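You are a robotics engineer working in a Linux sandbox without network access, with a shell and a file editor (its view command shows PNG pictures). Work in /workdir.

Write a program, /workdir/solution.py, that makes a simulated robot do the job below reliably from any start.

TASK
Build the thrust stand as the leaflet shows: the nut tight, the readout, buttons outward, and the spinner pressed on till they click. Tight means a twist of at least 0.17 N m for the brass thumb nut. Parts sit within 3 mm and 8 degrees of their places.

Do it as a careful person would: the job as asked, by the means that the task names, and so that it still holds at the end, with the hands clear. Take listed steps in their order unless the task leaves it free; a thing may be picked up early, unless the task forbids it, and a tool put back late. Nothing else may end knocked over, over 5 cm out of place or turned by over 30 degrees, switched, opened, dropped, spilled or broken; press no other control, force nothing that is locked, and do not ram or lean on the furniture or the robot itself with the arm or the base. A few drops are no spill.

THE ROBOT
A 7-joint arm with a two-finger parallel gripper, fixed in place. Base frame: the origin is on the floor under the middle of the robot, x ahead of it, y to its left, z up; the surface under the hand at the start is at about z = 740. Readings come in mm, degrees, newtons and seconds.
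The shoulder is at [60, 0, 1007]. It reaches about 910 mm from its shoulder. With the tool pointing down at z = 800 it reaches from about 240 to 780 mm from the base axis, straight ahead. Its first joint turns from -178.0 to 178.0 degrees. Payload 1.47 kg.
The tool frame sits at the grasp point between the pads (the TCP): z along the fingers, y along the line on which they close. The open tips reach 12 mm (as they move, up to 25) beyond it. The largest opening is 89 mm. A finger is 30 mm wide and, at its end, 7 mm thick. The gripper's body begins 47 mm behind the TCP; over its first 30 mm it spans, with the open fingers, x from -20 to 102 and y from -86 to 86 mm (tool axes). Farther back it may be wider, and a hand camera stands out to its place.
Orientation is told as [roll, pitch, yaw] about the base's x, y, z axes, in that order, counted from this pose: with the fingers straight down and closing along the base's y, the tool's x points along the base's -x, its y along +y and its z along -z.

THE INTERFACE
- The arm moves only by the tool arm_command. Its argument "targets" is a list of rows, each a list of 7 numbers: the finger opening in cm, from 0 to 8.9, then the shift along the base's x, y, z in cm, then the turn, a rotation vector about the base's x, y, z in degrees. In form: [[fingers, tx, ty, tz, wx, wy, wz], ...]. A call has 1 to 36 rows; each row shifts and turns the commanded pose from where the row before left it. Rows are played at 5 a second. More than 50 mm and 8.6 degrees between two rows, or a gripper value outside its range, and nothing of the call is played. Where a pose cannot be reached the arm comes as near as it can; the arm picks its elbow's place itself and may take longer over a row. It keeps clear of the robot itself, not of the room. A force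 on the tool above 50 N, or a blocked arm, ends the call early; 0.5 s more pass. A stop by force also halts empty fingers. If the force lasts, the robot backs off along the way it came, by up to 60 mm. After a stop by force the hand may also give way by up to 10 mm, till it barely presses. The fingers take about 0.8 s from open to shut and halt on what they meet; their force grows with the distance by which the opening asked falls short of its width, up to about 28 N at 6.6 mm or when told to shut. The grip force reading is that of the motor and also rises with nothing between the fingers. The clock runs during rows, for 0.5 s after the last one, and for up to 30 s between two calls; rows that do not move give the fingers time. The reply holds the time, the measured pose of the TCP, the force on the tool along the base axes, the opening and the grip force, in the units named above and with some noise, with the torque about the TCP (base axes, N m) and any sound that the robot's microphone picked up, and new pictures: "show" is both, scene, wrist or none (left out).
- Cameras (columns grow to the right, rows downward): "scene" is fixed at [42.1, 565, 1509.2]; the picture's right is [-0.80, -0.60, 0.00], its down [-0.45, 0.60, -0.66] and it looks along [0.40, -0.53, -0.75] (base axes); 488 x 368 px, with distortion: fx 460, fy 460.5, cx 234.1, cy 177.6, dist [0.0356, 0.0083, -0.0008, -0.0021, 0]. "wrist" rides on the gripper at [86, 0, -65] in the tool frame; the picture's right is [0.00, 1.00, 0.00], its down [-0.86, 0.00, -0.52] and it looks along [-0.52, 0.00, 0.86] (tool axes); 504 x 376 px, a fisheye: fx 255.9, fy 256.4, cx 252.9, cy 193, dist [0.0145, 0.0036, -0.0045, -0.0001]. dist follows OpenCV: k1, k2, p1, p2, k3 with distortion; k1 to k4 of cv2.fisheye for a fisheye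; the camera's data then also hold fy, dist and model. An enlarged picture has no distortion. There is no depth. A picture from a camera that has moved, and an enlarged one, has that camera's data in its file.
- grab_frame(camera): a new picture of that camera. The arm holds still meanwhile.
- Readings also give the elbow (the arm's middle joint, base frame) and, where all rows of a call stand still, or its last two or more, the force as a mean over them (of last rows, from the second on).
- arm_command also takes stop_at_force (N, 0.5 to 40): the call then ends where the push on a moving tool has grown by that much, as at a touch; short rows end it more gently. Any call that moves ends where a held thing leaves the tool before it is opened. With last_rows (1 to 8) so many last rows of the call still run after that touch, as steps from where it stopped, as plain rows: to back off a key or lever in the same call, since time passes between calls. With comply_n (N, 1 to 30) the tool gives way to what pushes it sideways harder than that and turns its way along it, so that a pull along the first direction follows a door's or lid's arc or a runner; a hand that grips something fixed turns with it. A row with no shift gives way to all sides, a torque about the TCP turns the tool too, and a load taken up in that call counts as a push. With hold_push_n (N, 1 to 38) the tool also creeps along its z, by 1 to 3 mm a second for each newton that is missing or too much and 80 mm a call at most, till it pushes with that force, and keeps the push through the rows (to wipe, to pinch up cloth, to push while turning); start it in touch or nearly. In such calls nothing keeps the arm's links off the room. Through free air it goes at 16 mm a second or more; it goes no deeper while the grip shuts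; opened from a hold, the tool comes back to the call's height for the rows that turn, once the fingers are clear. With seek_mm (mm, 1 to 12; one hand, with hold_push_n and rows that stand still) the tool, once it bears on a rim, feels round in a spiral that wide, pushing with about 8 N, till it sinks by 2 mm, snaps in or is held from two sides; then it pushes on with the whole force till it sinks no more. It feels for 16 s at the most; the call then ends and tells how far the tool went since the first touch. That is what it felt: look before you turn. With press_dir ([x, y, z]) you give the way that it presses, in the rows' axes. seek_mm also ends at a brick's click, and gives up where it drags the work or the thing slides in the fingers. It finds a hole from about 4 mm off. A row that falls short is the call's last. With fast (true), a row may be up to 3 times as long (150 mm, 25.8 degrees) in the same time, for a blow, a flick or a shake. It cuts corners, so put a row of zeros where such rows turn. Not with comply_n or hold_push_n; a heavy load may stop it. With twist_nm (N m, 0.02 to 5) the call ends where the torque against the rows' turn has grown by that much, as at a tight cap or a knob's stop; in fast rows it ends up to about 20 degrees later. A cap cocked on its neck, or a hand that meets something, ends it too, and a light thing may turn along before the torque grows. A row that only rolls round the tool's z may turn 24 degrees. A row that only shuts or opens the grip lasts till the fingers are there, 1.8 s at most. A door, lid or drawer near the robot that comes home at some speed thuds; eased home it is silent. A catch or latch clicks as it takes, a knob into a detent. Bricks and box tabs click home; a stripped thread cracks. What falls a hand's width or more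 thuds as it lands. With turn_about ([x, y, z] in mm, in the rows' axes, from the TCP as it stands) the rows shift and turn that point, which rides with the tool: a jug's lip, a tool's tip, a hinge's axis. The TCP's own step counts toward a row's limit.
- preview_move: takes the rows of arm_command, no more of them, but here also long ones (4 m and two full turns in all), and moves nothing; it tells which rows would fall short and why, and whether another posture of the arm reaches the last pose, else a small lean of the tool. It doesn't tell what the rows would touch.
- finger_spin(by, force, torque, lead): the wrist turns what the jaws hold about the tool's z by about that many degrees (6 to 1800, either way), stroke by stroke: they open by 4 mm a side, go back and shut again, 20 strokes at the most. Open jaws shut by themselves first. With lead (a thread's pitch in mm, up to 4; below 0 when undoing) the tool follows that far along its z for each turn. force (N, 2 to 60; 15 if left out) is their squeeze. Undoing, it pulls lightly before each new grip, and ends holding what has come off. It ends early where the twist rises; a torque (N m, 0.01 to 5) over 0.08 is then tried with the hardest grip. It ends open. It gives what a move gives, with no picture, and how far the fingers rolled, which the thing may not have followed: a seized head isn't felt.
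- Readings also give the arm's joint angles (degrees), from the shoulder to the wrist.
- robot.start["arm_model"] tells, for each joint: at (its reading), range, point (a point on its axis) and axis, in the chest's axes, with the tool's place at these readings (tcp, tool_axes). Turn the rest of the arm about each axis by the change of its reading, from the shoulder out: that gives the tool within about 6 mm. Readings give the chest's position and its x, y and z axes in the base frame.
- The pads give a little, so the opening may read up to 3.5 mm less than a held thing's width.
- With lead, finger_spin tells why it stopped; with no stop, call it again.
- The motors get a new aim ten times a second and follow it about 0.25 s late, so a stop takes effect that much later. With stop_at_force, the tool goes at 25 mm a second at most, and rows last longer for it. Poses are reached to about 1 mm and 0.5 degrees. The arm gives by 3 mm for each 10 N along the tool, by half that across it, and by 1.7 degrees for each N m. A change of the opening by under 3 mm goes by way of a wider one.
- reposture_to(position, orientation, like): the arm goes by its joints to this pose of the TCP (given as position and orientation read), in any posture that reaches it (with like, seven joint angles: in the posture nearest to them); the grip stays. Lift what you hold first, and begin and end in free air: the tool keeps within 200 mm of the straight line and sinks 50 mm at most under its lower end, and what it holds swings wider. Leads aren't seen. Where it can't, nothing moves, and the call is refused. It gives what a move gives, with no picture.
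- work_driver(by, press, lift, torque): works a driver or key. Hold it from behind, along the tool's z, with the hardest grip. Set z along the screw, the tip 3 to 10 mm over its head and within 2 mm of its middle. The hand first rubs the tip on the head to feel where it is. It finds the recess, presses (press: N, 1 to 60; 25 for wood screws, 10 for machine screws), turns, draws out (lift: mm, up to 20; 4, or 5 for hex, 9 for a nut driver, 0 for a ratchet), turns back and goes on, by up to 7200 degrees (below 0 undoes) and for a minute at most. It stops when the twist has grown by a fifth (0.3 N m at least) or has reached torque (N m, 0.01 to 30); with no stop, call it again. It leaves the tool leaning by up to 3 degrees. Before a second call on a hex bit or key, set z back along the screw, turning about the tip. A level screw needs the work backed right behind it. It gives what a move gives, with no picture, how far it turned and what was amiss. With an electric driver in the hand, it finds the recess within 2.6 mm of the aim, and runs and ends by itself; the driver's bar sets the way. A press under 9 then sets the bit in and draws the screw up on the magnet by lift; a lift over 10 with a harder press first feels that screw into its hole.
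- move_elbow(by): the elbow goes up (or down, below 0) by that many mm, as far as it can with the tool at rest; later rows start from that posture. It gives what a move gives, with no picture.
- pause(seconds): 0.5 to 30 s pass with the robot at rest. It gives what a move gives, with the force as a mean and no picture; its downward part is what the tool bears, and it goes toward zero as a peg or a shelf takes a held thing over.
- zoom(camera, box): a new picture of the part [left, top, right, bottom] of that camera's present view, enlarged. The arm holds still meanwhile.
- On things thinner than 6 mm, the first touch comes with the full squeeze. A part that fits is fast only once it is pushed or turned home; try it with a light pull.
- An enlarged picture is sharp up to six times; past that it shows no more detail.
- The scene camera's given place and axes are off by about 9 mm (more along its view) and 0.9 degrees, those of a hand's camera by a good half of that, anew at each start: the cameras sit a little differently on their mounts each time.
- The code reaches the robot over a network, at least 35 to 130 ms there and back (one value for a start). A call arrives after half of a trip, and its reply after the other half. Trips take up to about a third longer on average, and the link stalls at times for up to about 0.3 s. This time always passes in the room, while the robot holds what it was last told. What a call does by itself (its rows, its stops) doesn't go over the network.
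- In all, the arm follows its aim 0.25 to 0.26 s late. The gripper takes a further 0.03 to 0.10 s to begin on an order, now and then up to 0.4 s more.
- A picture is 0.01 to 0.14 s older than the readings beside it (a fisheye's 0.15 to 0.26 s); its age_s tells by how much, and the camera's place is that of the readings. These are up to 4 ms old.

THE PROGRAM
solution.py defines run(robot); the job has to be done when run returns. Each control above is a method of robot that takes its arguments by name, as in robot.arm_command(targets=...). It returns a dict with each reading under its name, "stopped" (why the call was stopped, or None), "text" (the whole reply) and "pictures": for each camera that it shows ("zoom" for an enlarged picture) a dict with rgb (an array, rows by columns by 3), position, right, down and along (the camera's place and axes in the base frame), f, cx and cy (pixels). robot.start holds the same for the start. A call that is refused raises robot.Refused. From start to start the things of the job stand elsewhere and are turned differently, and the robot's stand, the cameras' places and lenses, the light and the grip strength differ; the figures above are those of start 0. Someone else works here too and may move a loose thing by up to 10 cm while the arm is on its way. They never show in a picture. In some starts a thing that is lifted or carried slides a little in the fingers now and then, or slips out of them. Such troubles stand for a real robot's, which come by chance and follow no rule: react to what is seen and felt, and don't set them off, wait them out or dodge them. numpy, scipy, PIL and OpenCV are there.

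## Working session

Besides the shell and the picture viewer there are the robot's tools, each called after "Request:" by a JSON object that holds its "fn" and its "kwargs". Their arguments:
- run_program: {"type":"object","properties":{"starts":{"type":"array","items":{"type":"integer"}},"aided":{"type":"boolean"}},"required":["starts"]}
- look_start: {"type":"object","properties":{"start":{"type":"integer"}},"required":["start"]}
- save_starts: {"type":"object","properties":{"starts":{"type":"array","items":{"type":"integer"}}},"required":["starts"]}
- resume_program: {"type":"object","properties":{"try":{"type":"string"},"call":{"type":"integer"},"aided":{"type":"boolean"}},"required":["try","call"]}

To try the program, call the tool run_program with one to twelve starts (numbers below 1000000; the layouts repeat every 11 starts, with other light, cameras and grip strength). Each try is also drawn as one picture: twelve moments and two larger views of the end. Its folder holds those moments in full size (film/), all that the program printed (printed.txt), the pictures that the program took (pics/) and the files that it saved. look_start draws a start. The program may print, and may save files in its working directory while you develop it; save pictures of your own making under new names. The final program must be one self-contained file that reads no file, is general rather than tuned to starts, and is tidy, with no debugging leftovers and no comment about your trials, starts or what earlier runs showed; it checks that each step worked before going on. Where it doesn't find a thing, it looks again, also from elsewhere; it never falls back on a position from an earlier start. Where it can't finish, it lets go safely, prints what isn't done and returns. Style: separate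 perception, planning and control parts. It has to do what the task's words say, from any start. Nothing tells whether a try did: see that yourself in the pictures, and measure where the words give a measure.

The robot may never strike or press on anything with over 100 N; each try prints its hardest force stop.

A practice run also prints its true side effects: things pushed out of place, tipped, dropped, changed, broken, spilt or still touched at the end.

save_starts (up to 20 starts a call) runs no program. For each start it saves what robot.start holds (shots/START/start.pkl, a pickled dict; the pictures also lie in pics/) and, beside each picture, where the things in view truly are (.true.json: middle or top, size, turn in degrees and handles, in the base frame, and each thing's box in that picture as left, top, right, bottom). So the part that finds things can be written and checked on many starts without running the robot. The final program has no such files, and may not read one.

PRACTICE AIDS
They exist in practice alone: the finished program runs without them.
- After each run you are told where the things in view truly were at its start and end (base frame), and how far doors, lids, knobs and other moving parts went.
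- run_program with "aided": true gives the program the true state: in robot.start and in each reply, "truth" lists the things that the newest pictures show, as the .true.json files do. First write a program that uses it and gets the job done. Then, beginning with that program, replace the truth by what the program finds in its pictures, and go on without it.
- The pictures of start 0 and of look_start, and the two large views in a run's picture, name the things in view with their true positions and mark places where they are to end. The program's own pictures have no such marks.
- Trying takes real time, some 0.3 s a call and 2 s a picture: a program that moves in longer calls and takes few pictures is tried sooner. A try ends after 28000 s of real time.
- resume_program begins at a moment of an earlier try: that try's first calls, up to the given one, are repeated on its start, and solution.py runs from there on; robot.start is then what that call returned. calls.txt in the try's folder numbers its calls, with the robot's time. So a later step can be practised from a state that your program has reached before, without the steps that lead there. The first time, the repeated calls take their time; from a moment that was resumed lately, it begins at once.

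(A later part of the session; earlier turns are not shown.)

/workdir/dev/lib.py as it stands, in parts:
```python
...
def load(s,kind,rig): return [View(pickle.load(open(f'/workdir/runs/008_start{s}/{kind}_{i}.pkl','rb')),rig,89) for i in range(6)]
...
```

```bash
cd /workdir; cp dev/final_033.py solution.py; for d in runs/034_*; do echo "== $d snaps $(grep -c snap $d/log.txt) thuds $(grep -ci 'thud\|crack' $d/log.txt) twist $(grep -c 'SPIN True' $d/log.txt) press $(grep -c PRESS_HOME $d/log.txt)"; done; grep -h 'SPIN True' runs/034_start452[12]/log.txt; grep -h -i 'thud\|crack' runs/034_*/log.txt | cut -c1-200; echo; grep -h -B8 -A3 "did not close" runs/034_start452[16]/log.txt | cut -c1-220
```

```text
== runs/034_start4521 snaps 2 thuds 0 twist 1 press 1
== runs/034_start4522 snaps 2 thuds 0 twist 1 press 1
== runs/034_start4523 snaps 2 thuds 0 twist 1 press 1
== runs/034_start4524 snaps 2 thuds 1 twist 1 press 1
== runs/034_start4525 snaps 2 thuds 0 twist 1 press 1
== runs/034_start4526 snaps 2 thuds 0 twist 1 press 1
== runs/034_start4527 snaps 2 thuds 0 twist 1 press 1
== runs/034_start4528 snaps 2 thuds 1 twist 1 press 1
== runs/034_start4529 snaps 2 thuds 0 twist 1 press 1
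== runs/034_start4530 snaps 2 thuds 0 twist 1 press 1
== runs/034_start4531 snaps 2 thuds 0 twist 1 press 1
[ 691   484 #215] SPIN True t: 484.3 | position: [472.1, 178.8, 824.5] | orientation: [0.5, 0.1, 107.0] | wrist_force: [0.0, 0.7, 0.2] | mean force: [0.21, -0.12, -0.15] | torque: [0.0, 0.0, 0.0] | gripper_width: 34.4 | grasp_force: 0.0 | joint angles: [21.2, 9.2, 2.2, 131.6, -0.6, 39.7, 96.9] | elbow: [151.1, 38.5, 1289.2] | chest position: [-0.1, 0.0, 1006.9] | chest axes: [[1.0, 0.0, 0.0], [0.0, 1.0, 0.0], [0.0, 0.0, 1.0]] | fingers rolled: 1035.0 | strokes: 8 | stopped: the twist at the wrist rose to the torque asked for
[ 599   466 #207] SPIN True t: 465.6 | position: [553.0, 220.2, 824.3] | orientation: [-0.7, 0.1, 113.1] | wrist_force: [0.0, 0.0, 0.9] | mean force: [0.15, -0.07, -0.21] | torque: [-0.01, 0.02, -0.01] | gripper_width: 34.3 | grasp_force: 0.1 | joint angles: [39.0, 23.9, -16.1, 111.5, 8.9, 45.1, 84.9] | elbow: [196.7, 90.2, 1251.5] | chest position: [-0.1, -0.1, 1007.0] | chest axes: [[1.0, 0.0, 0.0], [0.0, 1.0, 0.0], [0.0, 0.0, 1.0]] | fingers rolled: 1020.0 | strokes: 8 | stopped: the twist at the wrist rose to the torque asked for
[ 981   858 #458]    note stopped in row 7: the held thing left the tool; the commanded pose is now the measured one thud [21.6, 24.7, -10.3, 85.8, 4.5, 69.8, 24.7] 0.0 [636.7, 138.2, 959.9]
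[ 441   360 #215]    note stopped in row 9: the held thing left the tool; the commanded pose is now the measured one thud [18.0, 32.9, 24.1, 130.9, 12.5, -42.6, -19.4] 0.1 [559.0, 375.6, 870.6]

[ 387   229 #140] inspect load cell [472.  147.7 776.1  -0.   -0.  -90.2] [0.58 0.67] [137, 140] [0.68 0.47 0.   0.2 ]
[ 387   229 #140] ACCEPT load cell
[ 394   238 #146] inspect thumb nut [346.7 377.  747.7  -0.    0.    0.6] [0.4  0.69] [143, 146] 
[ 395   238 #146] move thumb nut FIT 24 42.0 tilt 0 0 at [ 0.  0. 29.]
[ 402   246 #149]  confirm True [346.6 376.7 747.7  -0.    0.    0.5] [0.49 0.68 0.43]
[ 405   250 #150]    feel False err [-1.9  -1.44 -1.29] F [-0.7, 1.0, 0.3] w 42.0 
[ 405   250 #150]    short False [1.42 1.92 1.29] [ 52.  19.   1. 128.  -1.  33. 143.]
[ 406   251 #151]    shut 0.1 21.3 [0.4, -0.2, -0.3] [ 52.  19.   1. 128.  -1.  33. 143.]
[ 408   255 #153] TROUBLE the fingers did not close on it carry_out bring
[ 417   266 #160] inspect load cell [471.2 147.5 775.1  -0.   -0.  -90.1] [0.62 0.67] [157, 160] [ 1.15 -0.53  0.    0.31]
[ 426   274 #166] inspect thumb nut FAILED [346.6 376.7 747.7  -0.    0.    0.5] 0.02 [163, 166]
[ 426   274 #166] overlook 4
--
[ 341   205 #131]    push (9.0, 9)  F [2.2, 0.9, 2.5] w 21.7 off [-0.19  0.68  1.06]
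[ 354   216 #139] inspect load cell [509.5 140.6 775.6  -0.   -0.  -90.8] [0.68 0.65] [136, 139] [ 0.14 -0.1   0.    0.24]
[ 354   216 #139] ACCEPT load cell
[ 362   224 #145] inspect thumb nut [559.7 322.4 747.7  -0.    0.   -0.1] [0.64 0.71] [142, 145] 
[ 362   224 #145] move thumb nut FIT 24 42.0 tilt 0 0 at [ 0.  0. 29.]
[ 368   230 #148]  confirm True [559.7 322.5 747.7  -0.    0.    0.2] [0.65 0.71 0.56]
[ 370   234 #149]    feel False err [-0.82 -1.11 -0.61] F [-1.1, -1.3, 0.4] w 41.7 
[ 372   235 #150]    shut 0.1 22.9 [-0.7, -0.4, -0.2] [  10.   42.   28.   96.  -25.   49. -132.]
[ 375   239 #152] TROUBLE the fingers did not close on it carry_out bring
[ 385   249 #159] inspect load cell [509.7 140.9 775.5   0.    0.  -91. ] [0.7  0.66] [156, 159] [ 0.17 -0.12  0.    0.03]
[ 393   258 #165] inspect thumb nut FAILED [559.7 322.5 747.7  -0.    0.    0.2] 0.0 [162, 165]
[ 393   258 #165] overlook 4
```

```bash
cd /workdir; cmp solution.py runs/033_start341/solution.py && echo same; tail -12 solution.py
```

```text
same


def run(robot):
    builder = Builder(robot)
    try:
        builder.build()
    except (Trouble, LookupError, robot.Refused) as trouble:
        print(f"Stopped: {trouble}.")
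    with suppress(Trouble, robot.Refused):
        builder.free_hand()
    missing = [part.name for part in STEPS if part not in builder.scene.fitted]
    print("Not done: " + ", ".join(missing) if missing else "The thrust stand is built.")
```

Request:
{"fn": "run_program", "kwargs": {"starts": [73101,73102,73103,73104,73105,73106,73107,73108,73109,73110,73111], "aided": false}}

```text
start 73101: the program ran to its end; ended at 741 s after 362 calls; force stops 0; side effects: none; picture: runs/035_start73101/film.png
truly, at the start (base frame, mm): thrust stand base middle [642.0, 218.0, 778.0], turned -87.0 degrees; load cell middle [530.0, 383.0, 763.0], turned -156.0 degrees; motor post middle [676.0, 342.0, 783.0], turned 55.0 degrees; test motor middle [610.0, 20.0, 776.0], turned -117.0 degrees; green test propeller middle [740.0, 42.0, 757.0], turned -72.0 degrees; brass thumb nut middle [757.0, 441.0, 755.0], turned 71.0 degrees; spinner cap middle [541.0, 311.0, 760.0], turned -90.0 degrees; readout module middle [809.0, 372.0, 757.0], turned -70.0 degrees; grey work board middle [672.0, 219.0, 749.0], turned -87.0 degrees
truly, at the end (base frame, mm): thrust stand base middle [642.0, 218.0, 778.0], turned -87.0 degrees; load cell middle [663.0, 227.0, 791.0], turned -87.0 degrees; motor post middle [665.0, 195.0, 831.0], turned -177.0 degrees; test motor middle [665.0, 195.0, 884.0], turned -87.0 degrees; green test propeller middle [665.0, 194.0, 899.0], turned -87.0 degrees; brass thumb nut middle [662.0, 259.0, 803.0], turned -17.0 degrees; spinner cap middle [665.0, 195.0, 917.0], turned -148.0 degrees; readout module middle [607.0, 236.0, 776.0], turned -87.0 degrees; grey work board middle [672.0, 219.0, 749.0], turned -87.0 degrees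; thrust stand leaflet middle [987.0, 328.0, 873.0], turned -83.0 degrees
The thrust stand is built.

start 73102: the program ran to its end; ended at 907 s after 474 calls; force stops 0; side effects: none; picture: runs/035_start73102/film.png
truly, at the start (base frame, mm): thrust stand base middle [590.0, 185.0, 778.0], turned -90.0 degrees; load cell middle [788.0, 352.0, 751.0], turned 91.0 degrees; motor post middle [460.0, 398.0, 775.0], turned 154.0 degrees; test motor middle [623.0, -14.0, 776.0], turned 167.0 degrees; green test propeller middle [680.0, 5.0, 757.0], turned -75.0 degrees; brass thumb nut middle [483.0, 323.0, 755.0], turned 82.0 degrees; spinner cap middle [783.0, 41.0, 752.0], turned -153.0 degrees; readout module middle [491.0, 464.0, 755.0], turned 157.0 degrees; folded orange t-shirt middle [603.0, -265.0, 771.0], turned -89.0 degrees; folded orange t-shirt middle [612.0, -272.0, 750.0], turned -91.0 degrees; grey work board middle [620.0, 185.0, 749.0], turned -90.0 degrees
truly, at the end (base frame, mm): thrust stand base middle [590.0, 185.0, 778.0], turned -90.0 degrees; load cell middle [612.0, 193.0, 791.0], turned -90.0 degrees; motor post middle [612.0, 161.0, 831.0], turned 179.0 degrees; test motor middle [612.0, 161.0, 884.0], turned 179.0 degrees; green test propeller middle [612.0, 161.0, 899.0], turned -88.0 degrees; brass thumb nut middle [612.0, 225.0, 803.0], turned -66.0 degrees; spinner cap middle [612.0, 161.0, 917.0], turned -91.0 degrees; readout module middle [556.0, 205.0, 776.0], turned -90.0 degrees; grey work board middle [620.0, 185.0, 749.0], turned -90.0 degrees; thrust stand leaflet middle [926.0, 170.0, 873.0], turned -88.0 degrees
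load cell: stopped in row 9: the held thing left the tool; the commanded pose is now the measured one
load cell: stopped in row 9: the held thing left the tool; the commanded pose is now the measured one
load cell: it is no longer where it was
The thrust stand is built.

start 73103: the program ran to its end; ended at 690 s after 336 calls; force stops 0; side effects: none; picture: runs/035_start73103/film.png
truly, at the start (base frame, mm): thrust stand base middle [440.0, 135.0, 778.0], turned -90.0 degrees; load cell middle [349.0, 332.0, 763.0], turned 77.0 degrees; motor post middle [634.0, 205.0, 775.0], turned -171.0 degrees; test motor middle [332.0, 204.0, 776.0], turned -54.0 degrees; green test propeller middle [530.0, -45.0, 757.0], turned -75.0 degrees; brass thumb nut middle [565.0, 367.0, 755.0], turned -17.0 degrees; spinner cap middle [446.0, -18.0, 760.0], turned 103.0 degrees; readout module middle [372.0, 429.0, 750.0], turned -137.0 degrees; grey work board middle [470.0, 135.0, 749.0], turned -90.0 degrees; thrust stand leaflet middle [792.0, 83.0, 873.0], turned -82.0 degrees
truly, at the end (base frame, mm): thrust stand base middle [440.0, 135.0, 778.0], turned -90.0 degrees; load cell middle [462.0, 143.0, 791.0], turned -90.0 degrees; motor post middle [462.0, 111.0, 831.0], turned -91.0 degrees; test motor middle [462.0, 111.0, 884.0], turned -91.0 degrees; green test propeller middle [462.0, 111.0, 899.0], turned -89.0 degrees; brass thumb nut middle [462.0, 175.0, 803.0], turned -107.0 degrees; spinner cap middle [462.0, 111.0, 917.0], turned 12.0 degrees; readout module middle [406.0, 155.0, 776.0], turned -91.0 degrees; grey work board middle [470.0, 135.0, 749.0], turned -90.0 degrees; thrust stand leaflet middle [792.0, 83.0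, 873.0], turned -82.0 degrees
The thrust stand is built.

start 73104: the program ran to its end; ended at 817 s after 410 calls; force stops 0; side effects: none; picture: runs/035_start73104/film.png
truly, at the start (base frame, mm): thrust stand base middle [545.0, 90.0, 778.0], turned -87.0 degrees; load cell middle [583.0, 386.0, 755.0], turned -169.0 degrees; motor post middle [514.0, 337.0, 783.0], turned 53.0 degrees; test motor middle [551.0, -74.0, 776.0], turned 21.0 degrees; green test propeller middle [643.0, -86.0, 757.0], turned -72.0 degrees; brass thumb nut middle [441.0, 196.0, 755.0], turned -52.0 degrees; spinner cap middle [438.0, 137.0, 760.0], turned 159.0 degrees; readout module middle [461.0, 306.0, 758.0], turned 87.0 degrees; folded orange t-shirt middle [553.0, -365.0, 771.0], turned -89.0 degrees; folded orange t-shirt middle [562.0, -372.0, 750.0], turned -91.0 degrees; grey work board middle [575.0, 91.0, 749.0], turned -87.0 degrees
truly, at the end (base frame, mm): thrust stand base middle [545.0, 90.0, 778.0], turned -87.0 degrees; load cell middle [566.0, 99.0, 791.0], turned -87.0 degrees; motor post middle [568.0, 67.0, 831.0], turned -87.0 degrees; test motor middle [568.0, 67.0, 884.0], turned -178.0 degrees; green test propeller middle [568.0, 67.0, 899.0], turned -87.0 degrees; brass thumb nut middle [565.0, 131.0, 803.0], turned -139.0 degrees; spinner cap middle [568.0, 67.0, 917.0], turned 53.0 degrees; readout module middle [510.0, 108.0, 776.0], turned -87.0 degrees; grey work board middle [575.0, 91.0, 749.0], turned -87.0 degrees; thrust stand leaflet middle [852.0, 76.0, 873.0], turned -89.0 degrees
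load cell: it has slipped in the fingers
load cell: it is no longer where it was
load cell: stopped in row 9: the held thing left the tool; the commanded pose is now the measured one
The thrust stand is built.

start 73105: the program ran to its end; ended at 725 s after 365 calls; force stops 0; side effects: none; picture: runs/035_start73105/film.png
truly, at the start (base frame, mm): thrust stand base middle [440.0, 85.0, 778.0], turned -90.0 degrees; load cell middle [534.0, 346.0, 764.0], turned 87.0 degrees; motor post middle [325.0, 361.0, 775.0], turned 27.0 degrees; test motor middle [342.0, 210.0, 776.0], turned 18.0 degrees; green test propeller middle [530.0, -95.0, 757.0], turned -75.0 degrees; brass thumb nut middle [299.0, 301.0, 747.0], turned -97.0 degrees; spinner cap middle [306.0, -26.0, 752.0], turned -141.0 degrees; readout module middle [608.0, 241.0, 758.0], turned 5.0 degrees; grey work board middle [470.0, 85.0, 749.0], turned -90.0 degrees
truly, at the end (base frame, mm): thrust stand base middle [440.0, 85.0, 778.0], turned -90.0 degrees; load cell middle [462.0, 93.0, 791.0], turned -90.0 degrees; motor post middle [462.0, 61.0, 831.0], turned -180.0 degrees; test motor middle [462.0, 61.0, 884.0], turned -179.0 degrees; green test propeller middle [462.0, 61.0, 899.0], turned -90.0 degrees; brass thumb nut middle [462.0, 125.0, 803.0], turned -123.0 degrees; spinner cap middle [462.0, 61.0, 917.0], turned -140.0 degrees; readout module middle [406.0, 105.0, 776.0], turned -90.0 degrees; grey work board middle [470.0, 85.0, 749.0], turned -90.0 degrees; thrust stand leaflet middle [749.0, -15.0, 873.0], turned -89.0 degrees
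The thrust stand is built.

start 73106: the program ran to its end; ended at 629 s after 315 calls; force stops 0; side effects: none; picture: runs/035_start73106/film.png
truly, at the start (base frame, mm): thrust stand base middle [450.0, 139.0, 778.0], turned -89.0 degrees; load cell middle [329.0, 239.0, 761.0], turned -110.0 degrees; motor post middle [348.0, 49.0, 783.0], turned 127.0 degrees; test motor middle [356.0, 126.0, 776.0], turned -88.0 degrees; green test propeller middle [542.0, -40.0, 757.0], turned -74.0 degrees; brass thumb nut middle [347.0, 376.0, 755.0], turned -140.0 degrees; spinner cap middle [480.0, -99.0, 760.0], turned 123.0 degrees; readout module middle [568.0, 170.0, 758.0], turned -97.0 degrees; folded orange t-shirt middle [453.0, -315.0, 771.0], turned -89.0 degrees; folded orange t-shirt middle [462.0, -322.0, 750.0], turned -91.0 degrees
truly, at the end (base frame, mm): thrust stand base middle [450.0, 139.0, 778.0], turned -89.0 degrees; load cell middle [472.0, 147.0, 791.0], turned -89.0 degrees; motor post middle [473.0, 115.0, 831.0], turned -90.0 degrees; test motor middle [473.0, 115.0, 884.0], turned -180.0 degrees; green test propeller middle [473.0, 115.0, 899.0], turned -88.0 degrees; brass thumb nut middle [472.0, 179.0, 803.0], turned 160.0 degrees; spinner cap middle [473.0, 115.0, 917.0], turned 4.0 degrees; readout module middle [416.0, 159.0, 776.0], turned -89.0 degrees; grey work board middle [480.0, 139.0, 749.0], turned -89.0 degrees; thrust stand leaflet middle [763.0, 102.0, 873.0], turned -93.0 degrees
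The thrust stand is built.

start 73107: the program ran to its end; ended at 693 s after 350 calls; force stops 0; side effects: none; picture: runs/035_start73107/film.png
truly, at the start (base frame, mm): thrust stand base middle [530.0, 181.0, 778.0], turned -92.0 degrees; load cell middle [412.0, 133.0, 763.0], turned -135.0 degrees; motor post middle [640.0, 424.0, 783.0], turned 135.0 degrees; test motor middle [688.0, -63.0, 776.0], turned 119.0 degrees; green test propeller middle [612.0, -2.0, 757.0], turned -77.0 degrees; brass thumb nut middle [722.0, 300.0, 747.0], turned 30.0 degrees; spinner cap middle [564.0, -115.0, 752.0], turned -14.0 degrees; readout module middle [433.0, 430.0, 758.0], turned -77.0 degrees; folded orange t-shirt middle [553.0, -265.0, 771.0], turned -89.0 degrees; folded orange t-shirt middle [562.0, -272.0, 750.0], turned -91.0 degrees
truly, at the end (base frame, mm): thrust stand base middle [530.0, 181.0, 778.0], turned -92.0 degrees; load cell middle [552.0, 189.0, 791.0], turned -92.0 degrees; motor post middle [550.0, 157.0, 831.0], turned 87.0 degrees; test motor middle [550.0, 157.0, 884.0], turned 177.0 degrees; green test propeller middle [551.0, 157.0, 899.0], turned -93.0 degrees; brass thumb nut middle [553.0, 221.0, 803.0], turned 143.0 degrees; spinner cap middle [550.0, 157.0, 917.0], turned -82.0 degrees; readout module middle [496.0, 203.0, 776.0], turned -92.0 degrees; grey work board middle [560.0, 180.0, 749.0], turned -92.0 degrees; thrust stand leaflet middle [880.0, 131.0, 873.0], turned -98.0 degrees
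The thrust stand is built.

start 73108: the program ran to its end; ended at 712 s after 338 calls; force stops 0; side effects: none; picture: runs/035_start73108/film.png
truly, at the start (base frame, mm): thrust stand base middle [556.0, 230.0, 778.0], turned -87.0 degrees; load cell middle [567.0, 465.0, 763.0], turned 85.0 degrees; motor post middle [399.0, 169.0, 751.0], turned -163.0 degrees; test motor middle [493.0, 6.0, 776.0], turned -159.0 degrees; green test propeller middle [656.0, 56.0, 757.0], turned -72.0 degrees; brass thumb nut middle [558.0, 375.0, 755.0], turned -153.0 degrees; spinner cap middle [622.0, -72.0, 752.0], turned 172.0 degrees; readout module middle [493.0, 438.0, 758.0], turned -27.0 degrees
truly, at the end (base frame, mm): thrust stand base middle [556.0, 230.0, 778.0], turned -87.0 degrees; load cell middle [577.0, 240.0, 791.0], turned -87.0 degrees; motor post middle [579.0, 208.0, 831.0], turned -87.0 degrees; test motor middle [579.0, 208.0, 884.0], turned 3.0 degrees; green test propeller middle [579.0, 208.0, 899.0], turned -88.0 degrees; brass thumb nut middle [575.0, 271.0, 803.0], turned 31.0 degrees; spinner cap middle [579.0, 208.0, 917.0], turned 114.0 degrees; readout module middle [521.0, 248.0, 776.0], turned -87.0 degrees; grey work board middle [586.0, 232.0, 749.0], turned -87.0 degrees; thrust stand leaflet middle [892.0, 254.0, 873.0], turned -93.0 degrees
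The thrust stand is built.

start 73109: the program ran to its end; ended at 691 s after 357 calls; force stops 0; side effects: none; picture: runs/035_start73109/film.png
truly, at the start (base frame, mm): thrust stand base middle [554.0, 227.0, 778.0], turned -89.0 degrees; load cell middle [538.0, 396.0, 763.0], turned -87.0 degrees; motor post middle [699.0, 342.0, 783.0], turned 153.0 degrees; test motor middle [712.0, 23.0, 776.0], turned 132.0 degrees; green test propeller middle [647.0, 48.0, 757.0], turned -74.0 degrees; brass thumb nut middle [468.0, 532.0, 747.0], turned -87.0 degrees; spinner cap middle [699.0, 78.0, 760.0], turned 177.0 degrees; readout module middle [437.0, 324.0, 757.0], turned 0.0 degrees; folded orange t-shirt middle [553.0, -215.0, 771.0], turned -89.0 degrees; folded orange t-shirt middle [562.0, -222.0, 750.0], turned -91.0 degrees
truly, at the end (base frame, mm): thrust stand base middle [554.0, 227.0, 778.0], turned -89.0 degrees; load cell middle [576.0, 235.0, 791.0], turned -89.0 degrees; motor post middle [576.0, 203.0, 831.0], turned -89.0 degrees; test motor middle [577.0, 203.0, 884.0], turned 92.0 degrees; green test propeller middle [576.0, 204.0, 899.0], turned -89.0 degrees; brass thumb nut middle [575.0, 267.0, 803.0], turned 95.0 degrees; spinner cap middle [577.0, 203.0, 917.0], turned 180.0 degrees; readout module middle [519.0, 246.0, 776.0], turned -89.0 degrees; grey work board middle [584.0, 227.0, 749.0], turned -89.0 degrees; thrust stand leaflet middle [888.0, 241.0, 873.0], turned -83.0 degrees
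load cell: it is no longer where it was
The thrust stand is built.

start 73110: the program ran to its end; ended at 664 s after 311 calls; force stops 0; side effects: none; picture: runs/035_start73110/film.png
truly, at the start (base frame, mm): thrust stand base middle [483.0, 261.0, 778.0], turned -91.0 degrees; load cell middle [580.0, 489.0, 763.0], turned -70.0 degrees; motor post middle [467.0, 444.0, 783.0], turned 2.0 degrees; test motor middle [387.0, 421.0, 776.0], turned 35.0 degrees; green test propeller middle [568.0, 79.0, 757.0], turned -76.0 degrees; brass thumb nut middle [650.0, 401.0, 755.0], turned -27.0 degrees; spinner cap middle [474.0, 371.0, 760.0], turned 4.0 degrees; readout module middle [448.0, 537.0, 756.0], turned 58.0 degrees
truly, at the end (base frame, mm): thrust stand base middle [483.0, 261.0, 778.0], turned -91.0 degrees; load cell middle [505.0, 268.0, 791.0], turned -92.0 degrees; motor post middle [504.0, 236.0, 831.0], turned -92.0 degrees; test motor middle [504.0, 236.0, 884.0], turned -92.0 degrees; green test propeller middle [504.0, 237.0, 899.0], turned -92.0 degrees; brass thumb nut middle [506.0, 300.0, 803.0], turned -71.0 degrees; spinner cap middle [504.0, 237.0, 917.0], turned -58.0 degrees; readout module middle [450.0, 282.0, 776.0], turned -91.0 degrees; grey work board middle [513.0, 260.0, 749.0], turned -91.0 degrees; thrust stand leaflet middle [812.0, 337.0, 873.0], turned -88.0 degrees
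The thrust stand is built.

start 73111: the program ran to its end; ended at 616 s after 314 calls; force stops 0; side effects: none; picture: runs/035_start73111/film.png
truly, at the start (base frame, mm): thrust stand base middle [488.0, 134.0, 778.0], turned -91.0 degrees; load cell middle [433.0, 329.0, 763.0], turned 59.0 degrees; motor post middle [505.0, 247.0, 783.0], turned -140.0 degrees; test motor middle [593.0, -163.0, 768.0], turned -92.0 degrees; green test propeller middle [574.0, -48.0, 757.0], turned -76.0 degrees; brass thumb nut middle [560.0, 324.0, 755.0], turned -110.0 degrees; spinner cap middle [400.0, 229.0, 760.0], turned -36.0 degrees; readout module middle [569.0, 252.0, 758.0], turned 176.0 degrees; folded orange t-shirt middle [503.0, -315.0, 771.0], turned -89.0 degrees; folded orange t-shirt middle [512.0, -322.0, 750.0], turned -91.0 degrees; grey work board middle [518.0, 133.0, 749.0], turned -91.0 degrees
truly, at the end (base frame, mm): thrust stand base middle [488.0, 134.0, 778.0], turned -91.0 degrees; load cell middle [510.0, 142.0, 791.0], turned -91.0 degrees; motor post middle [509.0, 110.0, 831.0], turned -91.0 degrees; test motor middle [509.0, 110.0, 884.0], turned -1.0 degrees; green test propeller middle [510.0, 110.0, 899.0], turned -93.0 degrees; brass thumb nut middle [511.0, 174.0, 803.0], turned 72.0 degrees; spinner cap middle [509.0, 110.0, 917.0], turned -28.0 degrees; readout module middle [454.0, 155.0, 776.0], turned -91.0 degrees; grey work board middle [518.0, 133.0, 749.0], turned -91.0 degrees; thrust stand leaflet middle [832.0, 98.0, 873.0], turned -97.0 degrees
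The thrust stand is built.
```

```bash
cd /workdir; for d in runs/034_start4528 runs/027_start238 runs/026_start128; do echo == $d; grep -n "load cell\|shut\|TROUBLE\|note\|held" $d/log.txt | awk '/move load cell/{f=1} /ACCEPT load cell/{f=0} f' | cut -c1-210; done; python3 - <<'E'
import glob,cv2,numpy as np
ims=[]
for d in sorted(glob.glob('runs/033_*')+glob.glob('runs/035_*')):
    f=cv2.imread(d+'/film.png'); 
    import os
    p=sorted(glob.glob(d+'/pics/*.png'),key=lambda s:int(os.path.basename(s).split('_')[0]))[-1]
    im=cv2.resize(cv2.imread(p),(260,260)); cv2.putText(im,d.split('start')[1],(4,18),0,0.6,(0,255,255),2); ims.append(im)
ims+= [np.zeros_like(ims[0])]*2
cv2.imwrite('dev/ends.png',np.vstack([np.hstack(ims[i:i+6]) for i in range(0,24,6)]))
E
```

```text
== runs/034_start4528
33:[ 237   169 #104] move load cell DOWN [568.3 376.6 759.5  90.    0.  126.5] 86 89.0 tilt 30 30 at [ 0.  9. 12.]
36:[ 247   182 #109]    shut 86.1 27.5 [0.0, 0.2, 0.1] [ 31.  71.  -6.  50. -16.  34.  40.]
37:[ 257   188 #113]  held  113 0.6 0.57 shift [-0.03 -0.04  0.34] turn [-0.01  0.17  0.08]
39:[ 277   206 #124] inspect load cell [569.3 377.9 759.5  90.    0.  126.6] [0.65 0.67] [121, 124] 
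40:[ 278   206 #124] move load cell DOWN [586.4 399.4 791.5  66.5 -90.    0. ] 20 38.0 tilt 53 38 at [-11.  17.  10.]
43:[ 291   219 #129]    shut 19.9 28.2 [0.4, -0.2, -0.2] [ 59.  61. -12.  67. -42.  74. 124.]
44:[ 312   232 #134]  held  134 0.55 0.5 shift [-0.28 -0.1  -0.28] turn [-0.25 -0.03  0.16]
46:[ 332   250 #145] inspect load cell [587.6 398.5 791.5 -85.3 -90.  151.7] [0.66 0.48] [142, 145] 
47:[ 332   250 #145] move load cell DOWN [580.4 385.6 748.5   0.    0.  -53.5] 22 40.0 tilt 52 38 at [-7.  0. 30.]
49:[ 339   257 #149] TROUBLE it is no longer where it was carry_out bring
51:[ 343   263 #152] TROUBLE the arm did not get there go look
53:[ 344   265 #154] TROUBLE the arm did not get there go look
55:[ 346   267 #156] TROUBLE the arm did not get there go look
57:[ 347   269 #158] TROUBLE the arm did not get there go look
59:[ 348   271 #160] TROUBLE the arm did not get there go look
61:[ 351   273 #162] TROUBLE the arm did not get there go look
63:[ 352   275 #164] TROUBLE the arm did not get there go look
65:[ 353   277 #166] TROUBLE the arm did not get there go look
66:[ 353   277 #166] inspect load cell FAILED [587.6 398.5 791.5 -85.3 -90.  151.7] 0.11 []
69:[ 354   278 #167] TROUBLE the arm did not get there stand_clear overlook
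71:[ 355   280 #169] TROUBLE the arm did not get there go look
73:[ 356   282 #171] TROUBLE the arm did not get there go look
75:[ 358   284 #173] TROUBLE the arm did not get there go look
77:[ 359   285 #175] TROUBLE the arm did not get there go look
79:[ 368   295 #185] TROUBLE the arm did not get there go look
81:[ 369   297 #187] TROUBLE the arm did not get there go look
83:[ 377   301 #191]  sight load cell 0.49 [540.  425.  759.7 -90.    0.  149.2] 179
85:[ 382   308 #193] TROUBLE the arm did not get there go look
87:[ 384   310 #195] TROUBLE the arm did not get there go look
89:[ 386   312 #197] TROUBLE the arm did not get there go look
92:[ 403   330 #206] inspect load cell [539.7 425.3 759.5 -90.    0.  149.4] [0.58 0.57] [203, 206] 
93:[ 411   330 #206] move load cell DOWN [571.4 397.7 791.5  53.5  90.    0. ] 20 38.0 tilt 30 60 at [-25. -21.  10.]
96:[ 423   348 #211]    shut 19.9 27.1 [-0.1, 0.4, 0.5] [28. 60.  4. 58. 23. 79. 53.]
97:[ 441   360 #215]    note stopped in row 9: the held thing left the tool; the commanded pose is now the measured one thud [18.0, 32.9, 24.1, 130.9, 12.5, -42.6, -19.4] 0.1 [559.0, 375.6, 870.6]
98:[ 441   360 #215] TROUBLE stopped in row 9: the held thing left the tool; the commanded pose is now the measured one go set_down
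100:[ 461   376 #230]  sight load cell 0.47 [ 621.8  436.1  759.1  -90.    -0.  -142.6] 221
101:[ 476   393 #236] inspect load cell [ 621.7  436.2  759.5  -90.    -0.  -142.4] [0.56 0.59] [233, 236] 
102:[ 477   393 #236] move load cell DOWN [548.9  12.9 791.5 -57.  -90.    0. ] 20 38.0 tilt 52 38 at [-11. -17.  10.]
105:[ 490   407 #242]    shut 19.8 27.8 [0.2, -0.3, 0.4] [ 26.  54.  18. 102.  18. -29. -28.]
106:[ 492   409 #243]    note stopped in row 9: the held thing left the tool; the commanded pose is now the measured one None [27.1, 47.2, 17.0, 104.1, 20.7, -24.9, -28.1] 0.0 [634.8, 435.9, 820.4]
107:[ 492   409 #243] TROUBLE stopped in row 9: the held thing left the tool; the commanded pose is now the measured one pick carry_out
109:[ 511   425 #258]  sight load cell 0.46 [ 623.   436.5  759.7  -90.    -0.  -141.9] 249
110:[ 524   442 #264] inspect load cell [ 622.6  436.6  759.5  -90.    -0.  -141.7] [0.57 0.56] [261, 264] 
111:[ 525   442 #264] move load cell DOWN [548.9  12.9 791.5 -57.  -90.    0. ] 20 38.0 tilt 60 30 at [-13. -18.  10.]
114:[ 535   455 #269]    shut 20.2 28.0 [-0.2, 0.3, 0.1] [ 20.  60.  26. 101.  11. -39. -30.]
115:[ 557   468 #275]  held  275 0.55 0.46 shift [-0.33 -0.19 -0.51] turn [-0.12 -0.41  0.04]
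119:[ 581   496 #288] inspect load cell [ 549.2   13.6  791.5 -166.6  -90.   109.7] [0.59 0.48] [285, 288] 
121:[ 592   504 #294] move load cell DOWN [580.4 385.6 748.5   0.    0.  -53.5] 22 40.0 tilt 53 38 at [-7.  0. 30.]
124:[ 603   517 #299]    shut 22.1 28.2 [0.0, 0.1, 0.4] [ 13.  23.  10. 131. -82.  56. 147.]
125:[ 623   528 #305]  held  305 0.57 0.54 shift [-0.23 -0.08 -0.26] turn [-0.15 -0.26  0.04]
127:[ 644   545 #316] inspect load cell [580.6 386.1 748.5  -0.   -0.  -53.3] [0.72 0.69] [313, 316] 
128:[ 645   545 #316] move load cell FIT 22 40.0 tilt 0 0 at [-24.   0.  30.]
131:[ 655   556 #322]    shut 22.0 28.2 [0.2, 0.0, -0.2] [ 24.  49.  21.  79. -19.  55. -78.]
133:[ 672   564 #329]  held  329 0.58 0.58 shift [-0.02  0.08 -0.18] turn [-0.07 -0.18 -0.14]
136:[ 697   583 #339] inspect load cell [612.9 193.3 776.   -0.   -0.  -89.8] [0.75 0.67] [336, 339] [ 0.58 -0.48  0.    0.14]
== runs/027_start238
35:[ 521   196 #108] move load cell DOWN [568.5 376.9 759.3  90.    0.  126.5] 86 89.0 tilt 30 30 at [ 0.  9. 12.]
38:[ 541   216 #113]    shut 85.9 26.4 [-0.8, -0.3, 0.4] [ 30.  71.  -5.  51. -18.  33.  41.]
39:[ 552   222 #117]  held  117 0.63 0.62 shift [ 0.25 -0.04 -0.15] turn [-0.05  0.25  0.08]
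41:[ 575   240 #128] inspect load cell [569.  377.3 759.3  90.    0.  126.3] [0.68 0.5 ] [125, 128] 
42:[ 579   240 #128] move load cell DOWN [586.7 399.8 791.3  66.5 -90.    0. ] 20 38.0 tilt 53 38 at [-11.  17.  10.]
45:[ 595   254 #133]    shut 20.1 26.3 [-0.5, 1.4, 0.0] [ 61.  62. -16.  66. -38.  74. 123.]
46:[ 625   267 #138]  held  138 0.56 0.5 shift [-0.25 -0.05 -0.3 ] turn [ 0.01 -0.06 -0.  ]
48:[ 651   285 #149] inspect load cell [586.3 400.4 791.3   3.4 -90.   63.2] [0.63 0.5 ] [146, 149] 
49:[ 654   285 #149] move load cell DOWN [580.6 385.9 748.3   0.    0.  -53.5] 22 40.0 tilt 52 38 at [-7.  0. 30.]
52:[ 670   300 #155]    shut 22.1 27.3 [0.1, 0.0, -0.2] [ -7.  54.  30. 109. -70. -22.  13.]
53:[ 692   311 #160]  held  160 0.48 0.2 shift [-0.21 -0.45 -0.26] turn [-0.17  0.18 -0.22]
55:[ 718   329 #171] inspect load cell [581.4 385.7 748.3   0.    0.  -53.3] [0.68 0.73] [168, 171] 
56:[ 720   329 #171] move load cell FIT 22 40.0 tilt 0 0 at [-24.   0.  30.]
59:[ 733   343 #176]    shut 21.9 26.8 [0.2, 0.1, 0.4] [35. 47.  5. 80. -4. 53. 94.]
61:[ 756   351 #183]  held  183 0.62 0.55 shift [ 0.07 -0.26 -0.22] turn [-0.18 -0.06 -0.34]
64:[ 786   370 #193] inspect load cell [613.6 193.  776.3  -0.    0.  -89. ] [0.67 0.72] [190, 193] [ 0.16 -0.04  0.    0.69]
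== runs/026_start128
31:[ 420   199 #101] move load cell DOWN [566.6 376.6 758.9  90.    0.  126.6] 86 89.0 tilt 30 30 at [ 0.  9. 12.]
34:[ 439   218 #106]    shut 85.9 22.4 [-0.5, -0.7, -0.3] [ 38.  72. -20.  50.   5.  33.  31.]
35:[ 451   225 #110]  held  110 0.59 0.49 shift [ 0.01 -0.31  0.5 ] turn [-0.1  -0.04 -0.01]
37:[ 476   244 #121] inspect load cell [567.2 377.5 758.9  90.    0.  126.6] [0.63 0.65] [118, 121] 
38:[ 486   244 #121] move load cell DOWN [584.7 399.5 790.9  66.6 -90.    0. ] 20 38.0 tilt 53 38 at [-11.  17.  10.]
41:[ 502   259 #126]    shut 20.0 22.6 [0.7, 0.6, 0.4] [ 70.  65. -32.  68. -23.  68. 117.]
42:[ 531   272 #131]  held  131 0.52 0.48 shift [ 0.12 -0.27  0.16] turn [-0.12 -0.22  0.03]
44:[ 559   291 #142] inspect load cell [ 584.4  399.6  790.9 -147.8  -90.  -145.7] [0.64 0.42] [139, 142] 
45:[ 563   291 #142] move load cell DOWN [578.7 385.6 747.9  -0.    0.  -53.4] 22 40.0 tilt 53 38 at [-7.  0. 30.]
48:[ 578   307 #148]    shut 22.1 22.8 [0.8, -1.3, 0.6] [  12.   38.   23.  108.  110.   19. -145.]
49:[ 599   316 #152]  held  152 0.59 0.54 shift [ 0.01  0.01 -0.01] turn [-0.14 -0.56 -0.27]
51:[ 624   335 #163] inspect load cell [578.8 385.7 747.9  -0.    0.  -53.4] [0.7  0.65] [160, 163] 
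52:[ 627   335 #163] move load cell FIT 22 40.0 tilt 0 0 at [-24.   0.  30.]
55:[ 640   350 #168]    shut 21.9 22.7 [-0.1, 1.2, 0.3] [ 52.  49. -19.  79.  17.  55.  83.]
57:[ 660   358 #175]  held  175 0.63 0.62 shift [ 0.02 -0.15 -0.11] turn [-0.13 -0.15  0.13]
60:[ 688   379 #185] inspect load cell [611.3 193.9 775.7  -0.    0.  -90. ] [0.7  0.71] [182, 185] [ 0.55 -0.15  0.    0.09]
```

View /workdir/dev/ends.png

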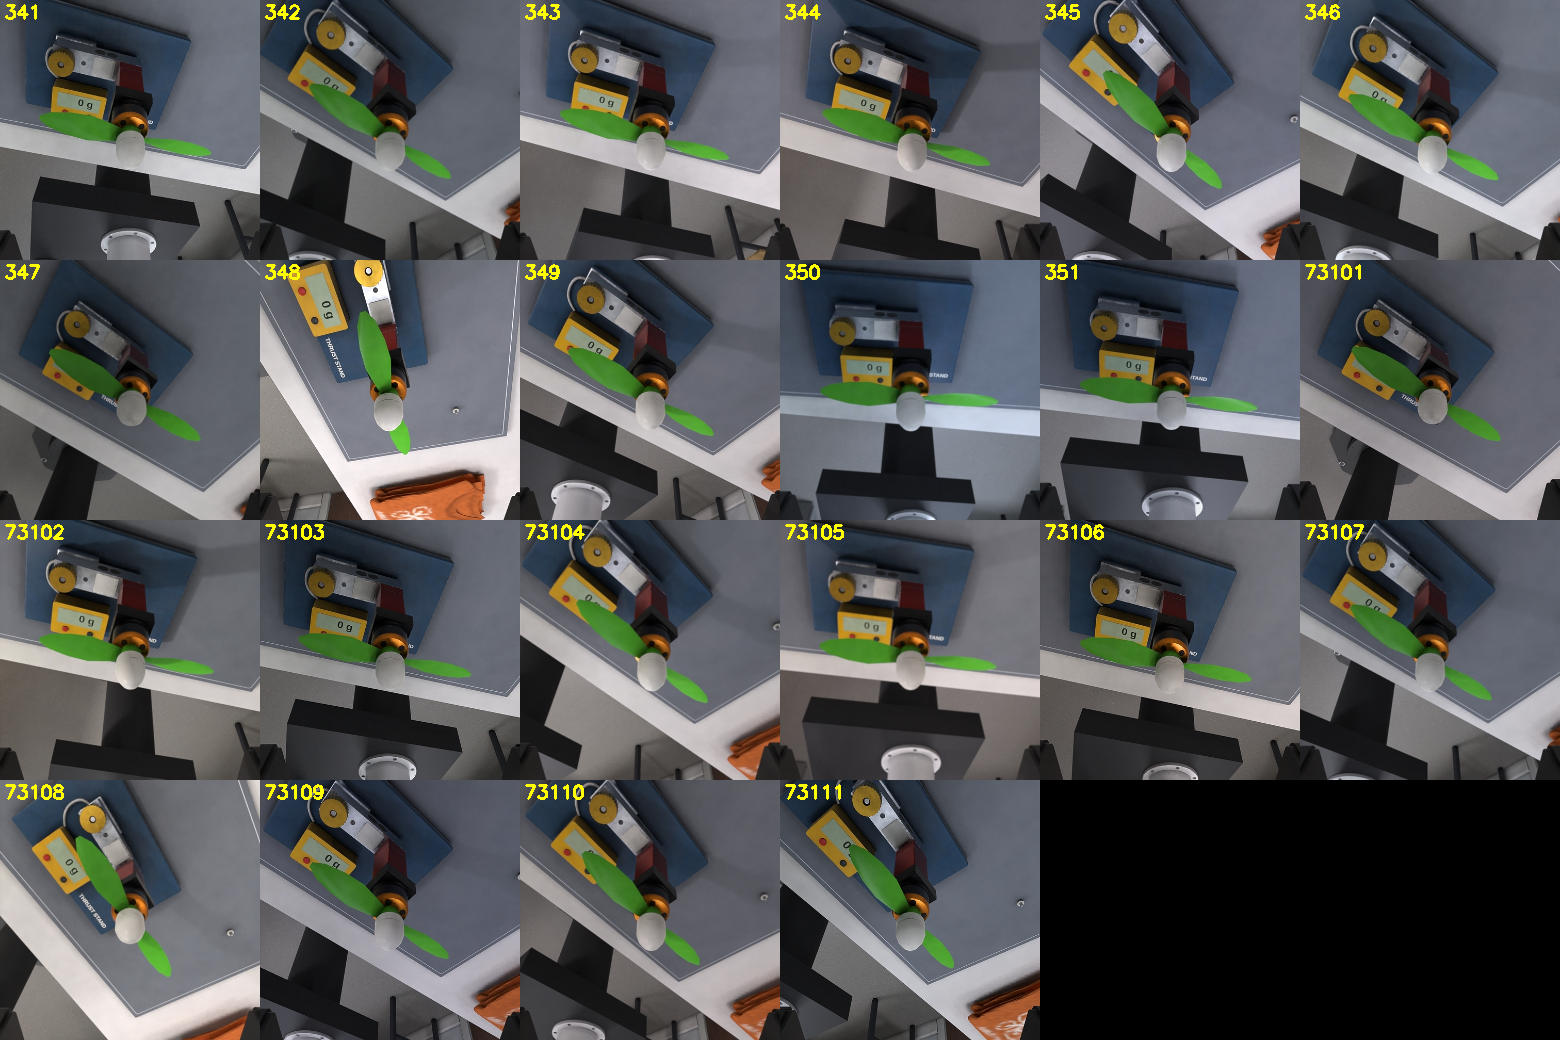

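```bash
cd /workdir; sed -n 44,92p runs/034_start4528/log.txt | cut -c1-420; grep -c "did not get there" runs/03[24]_*/log.txt runs/02[679]_*/log.txt | grep -v ":0"; python3 - <<'E'
import pickle,glob
s=pickle.load(open(sorted(glob.glob('shots/*/start.pkl'))[0],'rb')); print(s['arm_model']['range'])
E
```

```text
[ 312   232 #134]  held  134 0.55 0.5 shift [-0.28 -0.1  -0.28] turn [-0.25 -0.03  0.16]
[ 319   236 #136]    feel True  F [0.1, 0.8, -0.4] w 19.9 
[ 332   250 #145] inspect load cell [587.6 398.5 791.5 -85.3 -90.  151.7] [0.66 0.48] [142, 145] 
[ 332   250 #145] move load cell DOWN [580.4 385.6 748.5   0.    0.  -53.5] 22 40.0 tilt 52 38 at [-7.  0. 30.]
[ 339   257 #149]  confirm False [587.6 398.5 791.5 -85.3 -90.  151.7] 0.11
[ 339   257 #149] TROUBLE it is no longer where it was carry_out bring
[ 342   262 #151]    SHORT t: 262.2 position: [572.4, 360.9, 927.3] orientation: [-1.8, 20.4, -120.5] wrist_force: [0.9, -0.6, -0.2] torque: [-0.01, 0.0, -0.01] gripper_width: 88.6 grasp_force: 0.0 joint angles: [33.6, 63.7, -18.7, 25.4, -150.2, -76.2, 144.5] elbow: [305.1, 142.9, 1090.6] out of reach, approached as far as th
[ 343   263 #152] TROUBLE the arm did not get there go look
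[ 343   264 #153]    SHORT t: 264.2 position: [571.5, 359.7, 927.3] orientation: [-1.9, 20.2, -120.1] wrist_force: [0.9, 0.7, 0.1] torque: [0.01, -0.01, 0.02] gripper_width: 88.6 grasp_force: 0.1 joint angles: [33.4, 64.0, -18.8, 24.9, -149.9, -76.8, 144.1] elbow: [306.7, 142.7, 1093.9] out of reach, approached as far as the 
[ 344   265 #154] TROUBLE the arm did not get there go look
[ 345   266 #155]    SHORT t: 266.3 position: [571.3, 359.8, 927.3] orientation: [-1.4, 20.1, -119.4] wrist_force: [-0.6, -0.2, 0.3] torque: [-0.03, 0.02, 0.0] gripper_width: 88.6 grasp_force: 0.2 joint angles: [33.6, 64.1, -19.1, 24.7, -150.1, -76.8, 143.7] elbow: [306.9, 143.0, 1093.0] out of reach, approached as far as the
[ 346   267 #156] TROUBLE the arm did not get there go look
[ 347   268 #157]    SHORT t: 268.3 position: [570.1, 359.2, 926.3] orientation: [-1.5, 19.7, -120.0] wrist_force: [-0.3, 0.5, 0.2] torque: [0.01, 0.02, 0.02] gripper_width: 88.6 grasp_force: 0.0 joint angles: [33.8, 64.2, -19.5, 24.6, -150.0, -77.1, 144.4] elbow: [306.9, 143.0, 1093.0] out of reach, approached as far as the 
[ 347   269 #158] TROUBLE the arm did not get there go look
[ 348   270 #159]    SHORT t: 270.1 position: [570.1, 359.1, 926.3] orientation: [-1.5, 19.7, -120.0] wrist_force: [-0.1, -0.1, -0.6] torque: [0.01, 0.0, 0.03] gripper_width: 88.6 grasp_force: 0.0 joint angles: [33.8, 64.2, -19.4, 24.6, -150.0, -77.1, 144.4] elbow: [306.9, 143.0, 1093.0] out of reach, approached as far as the
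[ 348   271 #160] TROUBLE the arm did not get there go look
[ 350   272 #161]    SHORT t: 272.1 position: [569.9, 358.7, 925.9] orientation: [-1.6, 19.6, -120.0] wrist_force: [0.3, 0.9, 0.3] torque: [0.01, 0.01, -0.04] gripper_width: 88.6 grasp_force: 0.0 joint angles: [33.8, 63.9, -19.2, 25.3, -150.2, -76.9, 144.2] elbow: [306.8, 141.5, 1092.6] out of reach, approached as far as the 
[ 351   273 #162] TROUBLE the arm did not get there go look
[ 351   274 #163]    SHORT t: 274.1 position: [570.2, 358.8, 925.5] orientation: [-1.6, 19.5, -120.5] wrist_force: [0.0, -0.7, 0.4] torque: [0.04, 0.01, 0.01] gripper_width: 88.6 grasp_force: 0.0 joint angles: [34.0, 63.6, -19.3, 25.8, -150.4, -76.6, 144.7] elbow: [306.9, 145.1, 1094.2] out of reach, approached as far as the 
[ 352   275 #164] TROUBLE the arm did not get there go look
[ 353   276 #165]    SHORT t: 276.1 position: [569.6, 358.1, 925.1] orientation: [-1.2, 19.2, -119.9] wrist_force: [0.1, -0.8, -0.3] torque: [0.0, 0.0, -0.03] gripper_width: 88.6 grasp_force: 0.0 joint angles: [34.2, 63.3, -19.3, 26.5, -150.8, -76.4, 144.2] elbow: [303.6, 145.8, 1094.2] out of reach, approached as far as the 
[ 353   277 #166] TROUBLE the arm did not get there go look
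[ 353   277 #166] inspect load cell FAILED [587.6 398.5 791.5 -85.3 -90.  151.7] 0.11 []
[ 353   277 #166] overlook 4
[ 354   278 #167]    SHORT t: 278.0 position: [568.2, 358.7, 930.4] orientation: [-1.1, 19.2, -119.8] wrist_force: [-0.2, 0.0, 0.1] torque: [-0.02, -0.04, 0.06] gripper_width: 88.6 grasp_force: 0.1 joint angles: [34.1, 64.6, -20.8, 23.1, -149.4, -78.4, 144.9] elbow: [308.3, 143.3, 1087.4] out of reach, approached as far as th
[ 354   278 #167] TROUBLE the arm did not get there stand_clear overlook
[ 355   279 #168]    SHORT t: 278.9 position: [567.9, 358.2, 931.4] orientation: [-1.1, 19.2, -119.9] wrist_force: [-0.5, 0.5, 0.8] torque: [0.01, -0.01, 0.01] gripper_width: 88.6 grasp_force: 0.0 joint angles: [34.4, 63.6, -21.0, 25.0, -149.3, -77.7, 144.4] elbow: [307.0, 145.0, 1095.1] out of reach, approached as far as the
[ 355   280 #169] TROUBLE the arm did not get there go look
[ 356   281 #170]    SHORT t: 280.7 position: [568.9, 358.1, 933.2] orientation: [-1.0, 19.4, -119.9] wrist_force: [-0.4, 0.1, -0.2] torque: [0.04, 0.02, -0.03] gripper_width: 88.6 grasp_force: 0.0 joint angles: [34.3, 63.9, -21.6, 24.1, -148.6, -78.1, 144.4] elbow: [304.9, 142.1, 1091.8] out of reach, approached as far as th
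[ 356   282 #171] TROUBLE the arm did not get there go look
[ 357   282 #172]    SHORT t: 282.5 position: [569.0, 358.4, 936.1] orientation: [-0.9, 19.6, -120.4] wrist_force: [0.4, 0.5, -0.5] torque: [0.02, 0.0, 0.04] gripper_width: 88.6 grasp_force: 0.1 joint angles: [34.7, 62.9, -22.3, 25.6, -148.3, -77.5, 144.6] elbow: [302.5, 143.4, 1097.5] out of reach, approached as far as the a
[ 358   284 #173] TROUBLE the arm did not get there go look
[ 358   284 #174]    SHORT t: 284.3 position: [569.6, 358.5, 937.8] orientation: [-0.9, 19.7, -120.9] wrist_force: [0.1, 0.2, -0.3] torque: [0.02, -0.03, 0.0] gripper_width: 88.6 grasp_force: 0.0 joint angles: [34.8, 63.3, -23.0, 24.6, -147.8, -77.9, 145.3] elbow: [304.6, 147.5, 1094.7] out of reach, approached as far as the 
[ 359   285 #175] TROUBLE the arm did not get there go look
[ 368   294 #184]    SHORT t: 294.4 position: [581.0, 289.2, 1066.2] orientation: [-0.2, 25.3, -129.4] wrist_force: [-0.1, -1.0, 0.5] torque: [0.01, -0.03, -0.05] gripper_width: 88.6 grasp_force: 0.0 joint angles: [31.6, 50.5, -34.8, 28.2, -138.4, -84.3, 145.9] elbow: [289.2, 105.2, 1160.8] out of reach, approached as far as 
[ 368   295 #185] TROUBLE the arm did not get there go look
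[ 369   296 #186]    SHORT t: 296.2 position: [581.8, 287.8, 1066.2] orientation: [-0.1, 25.3, -128.9] wrist_force: [0.2, 0.8, 0.2] torque: [-0.01, 0.01, -0.02] gripper_width: 88.6 grasp_force: 0.2 joint angles: [30.9, 51.2, -34.9, 26.8, -137.8, -84.9, 145.6] elbow: [295.0, 105.7, 1157.7] out of reach, approached as far as th
[ 369   297 #187] TROUBLE the arm did not get there go look
[ 370   299 #188]    SHORT t: 298.7 position: [583.9, 292.4, 1065.3] orientation: [-0.2, 25.0, -136.1] wrist_force: [0.2, 0.0, 0.8] torque: [-0.02, -0.02, -0.02] gripper_width: 88.6 grasp_force: 0.0 joint angles: [32.6, 52.6, -39.3, 24.4, -136.8, -85.1, 154.0] elbow: [296.5, 111.8, 1150.0] out of reach, approached as far as t
[ 377   301 #191]  sight load cell 0.49 [540.  425.  759.7 -90.    0.  149.2] 179
[ 381   307 #192]    SHORT t: 306.7 position: [580.8, 296.0, 1057.1] orientation: [-0.1, 23.7, -136.2] wrist_force: [-0.5, 0.3, -1.3] torque: [0.01, -0.01, 0.01] gripper_width: 88.6 grasp_force: 0.1 joint angles: [34.5, 53.3, -43.9, 25.7, -133.6, -85.6, 153.6] elbow: [292.1, 116.6, 1150.5] out of reach, approached as far as t
[ 382   308 #193] TROUBLE the arm did not get there go look
[ 383   309 #194]    SHORT t: 309.1 position: [567.7, 317.0, 1019.7] orientation: [0.0, 19.1, -136.7] wrist_force: [0.7, 0.0, -0.1] torque: [-0.03, 0.01, 0.0] gripper_width: 88.6 grasp_force: 0.1 joint angles: [38.1, 58.3, -51.2, 24.5, -128.7, -87.5, 156.2] elbow: [293.1, 133.8, 1133.7] out of reach, approached as far as the 
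[ 384   310 #195] TROUBLE the arm did not get there go look
[ 385   311 #196]    SHORT t: 311.3 position: [565.1, 319.2, 1012.6] orientation: [-0.1, 18.1, -136.3] wrist_force: [1.2, -0.5, -0.3] torque: [0.02, 0.04, 0.02] gripper_width: 88.6 grasp_force: 0.1 joint angles: [42.3, 61.5, -72.4, 28.6, -109.9, -91.1, 151.5] elbow: [291.0, 141.2, 1132.0] out of reach, approached as far as th
[ 386   312 #197] TROUBLE the arm did not get there go look
[ 389   316 #199] twisted [ 111.6   18.9 -103.    95.9 -150.7  -74.1  141.8]
[ 392   321 #200] REPOSTURE [ 29.3 -15.    2.8 110.5   0.5  84.3  -0.2]
[ 403   330 #206] inspect load cell [539.7 425.3 759.5 -90.    0.  149.4] [0.58 0.57] [203, 206] 
runs/032_start1/log.txt:1
runs/034_start4528/log.txt:18
[[-175.0, 175.0], [-116.0, 118.0], [-175.0, 175.0], [-3.0, 181.0], [-175.0, 175.0], [-95.0, 178.0], [-175.0, 175.0]]
```

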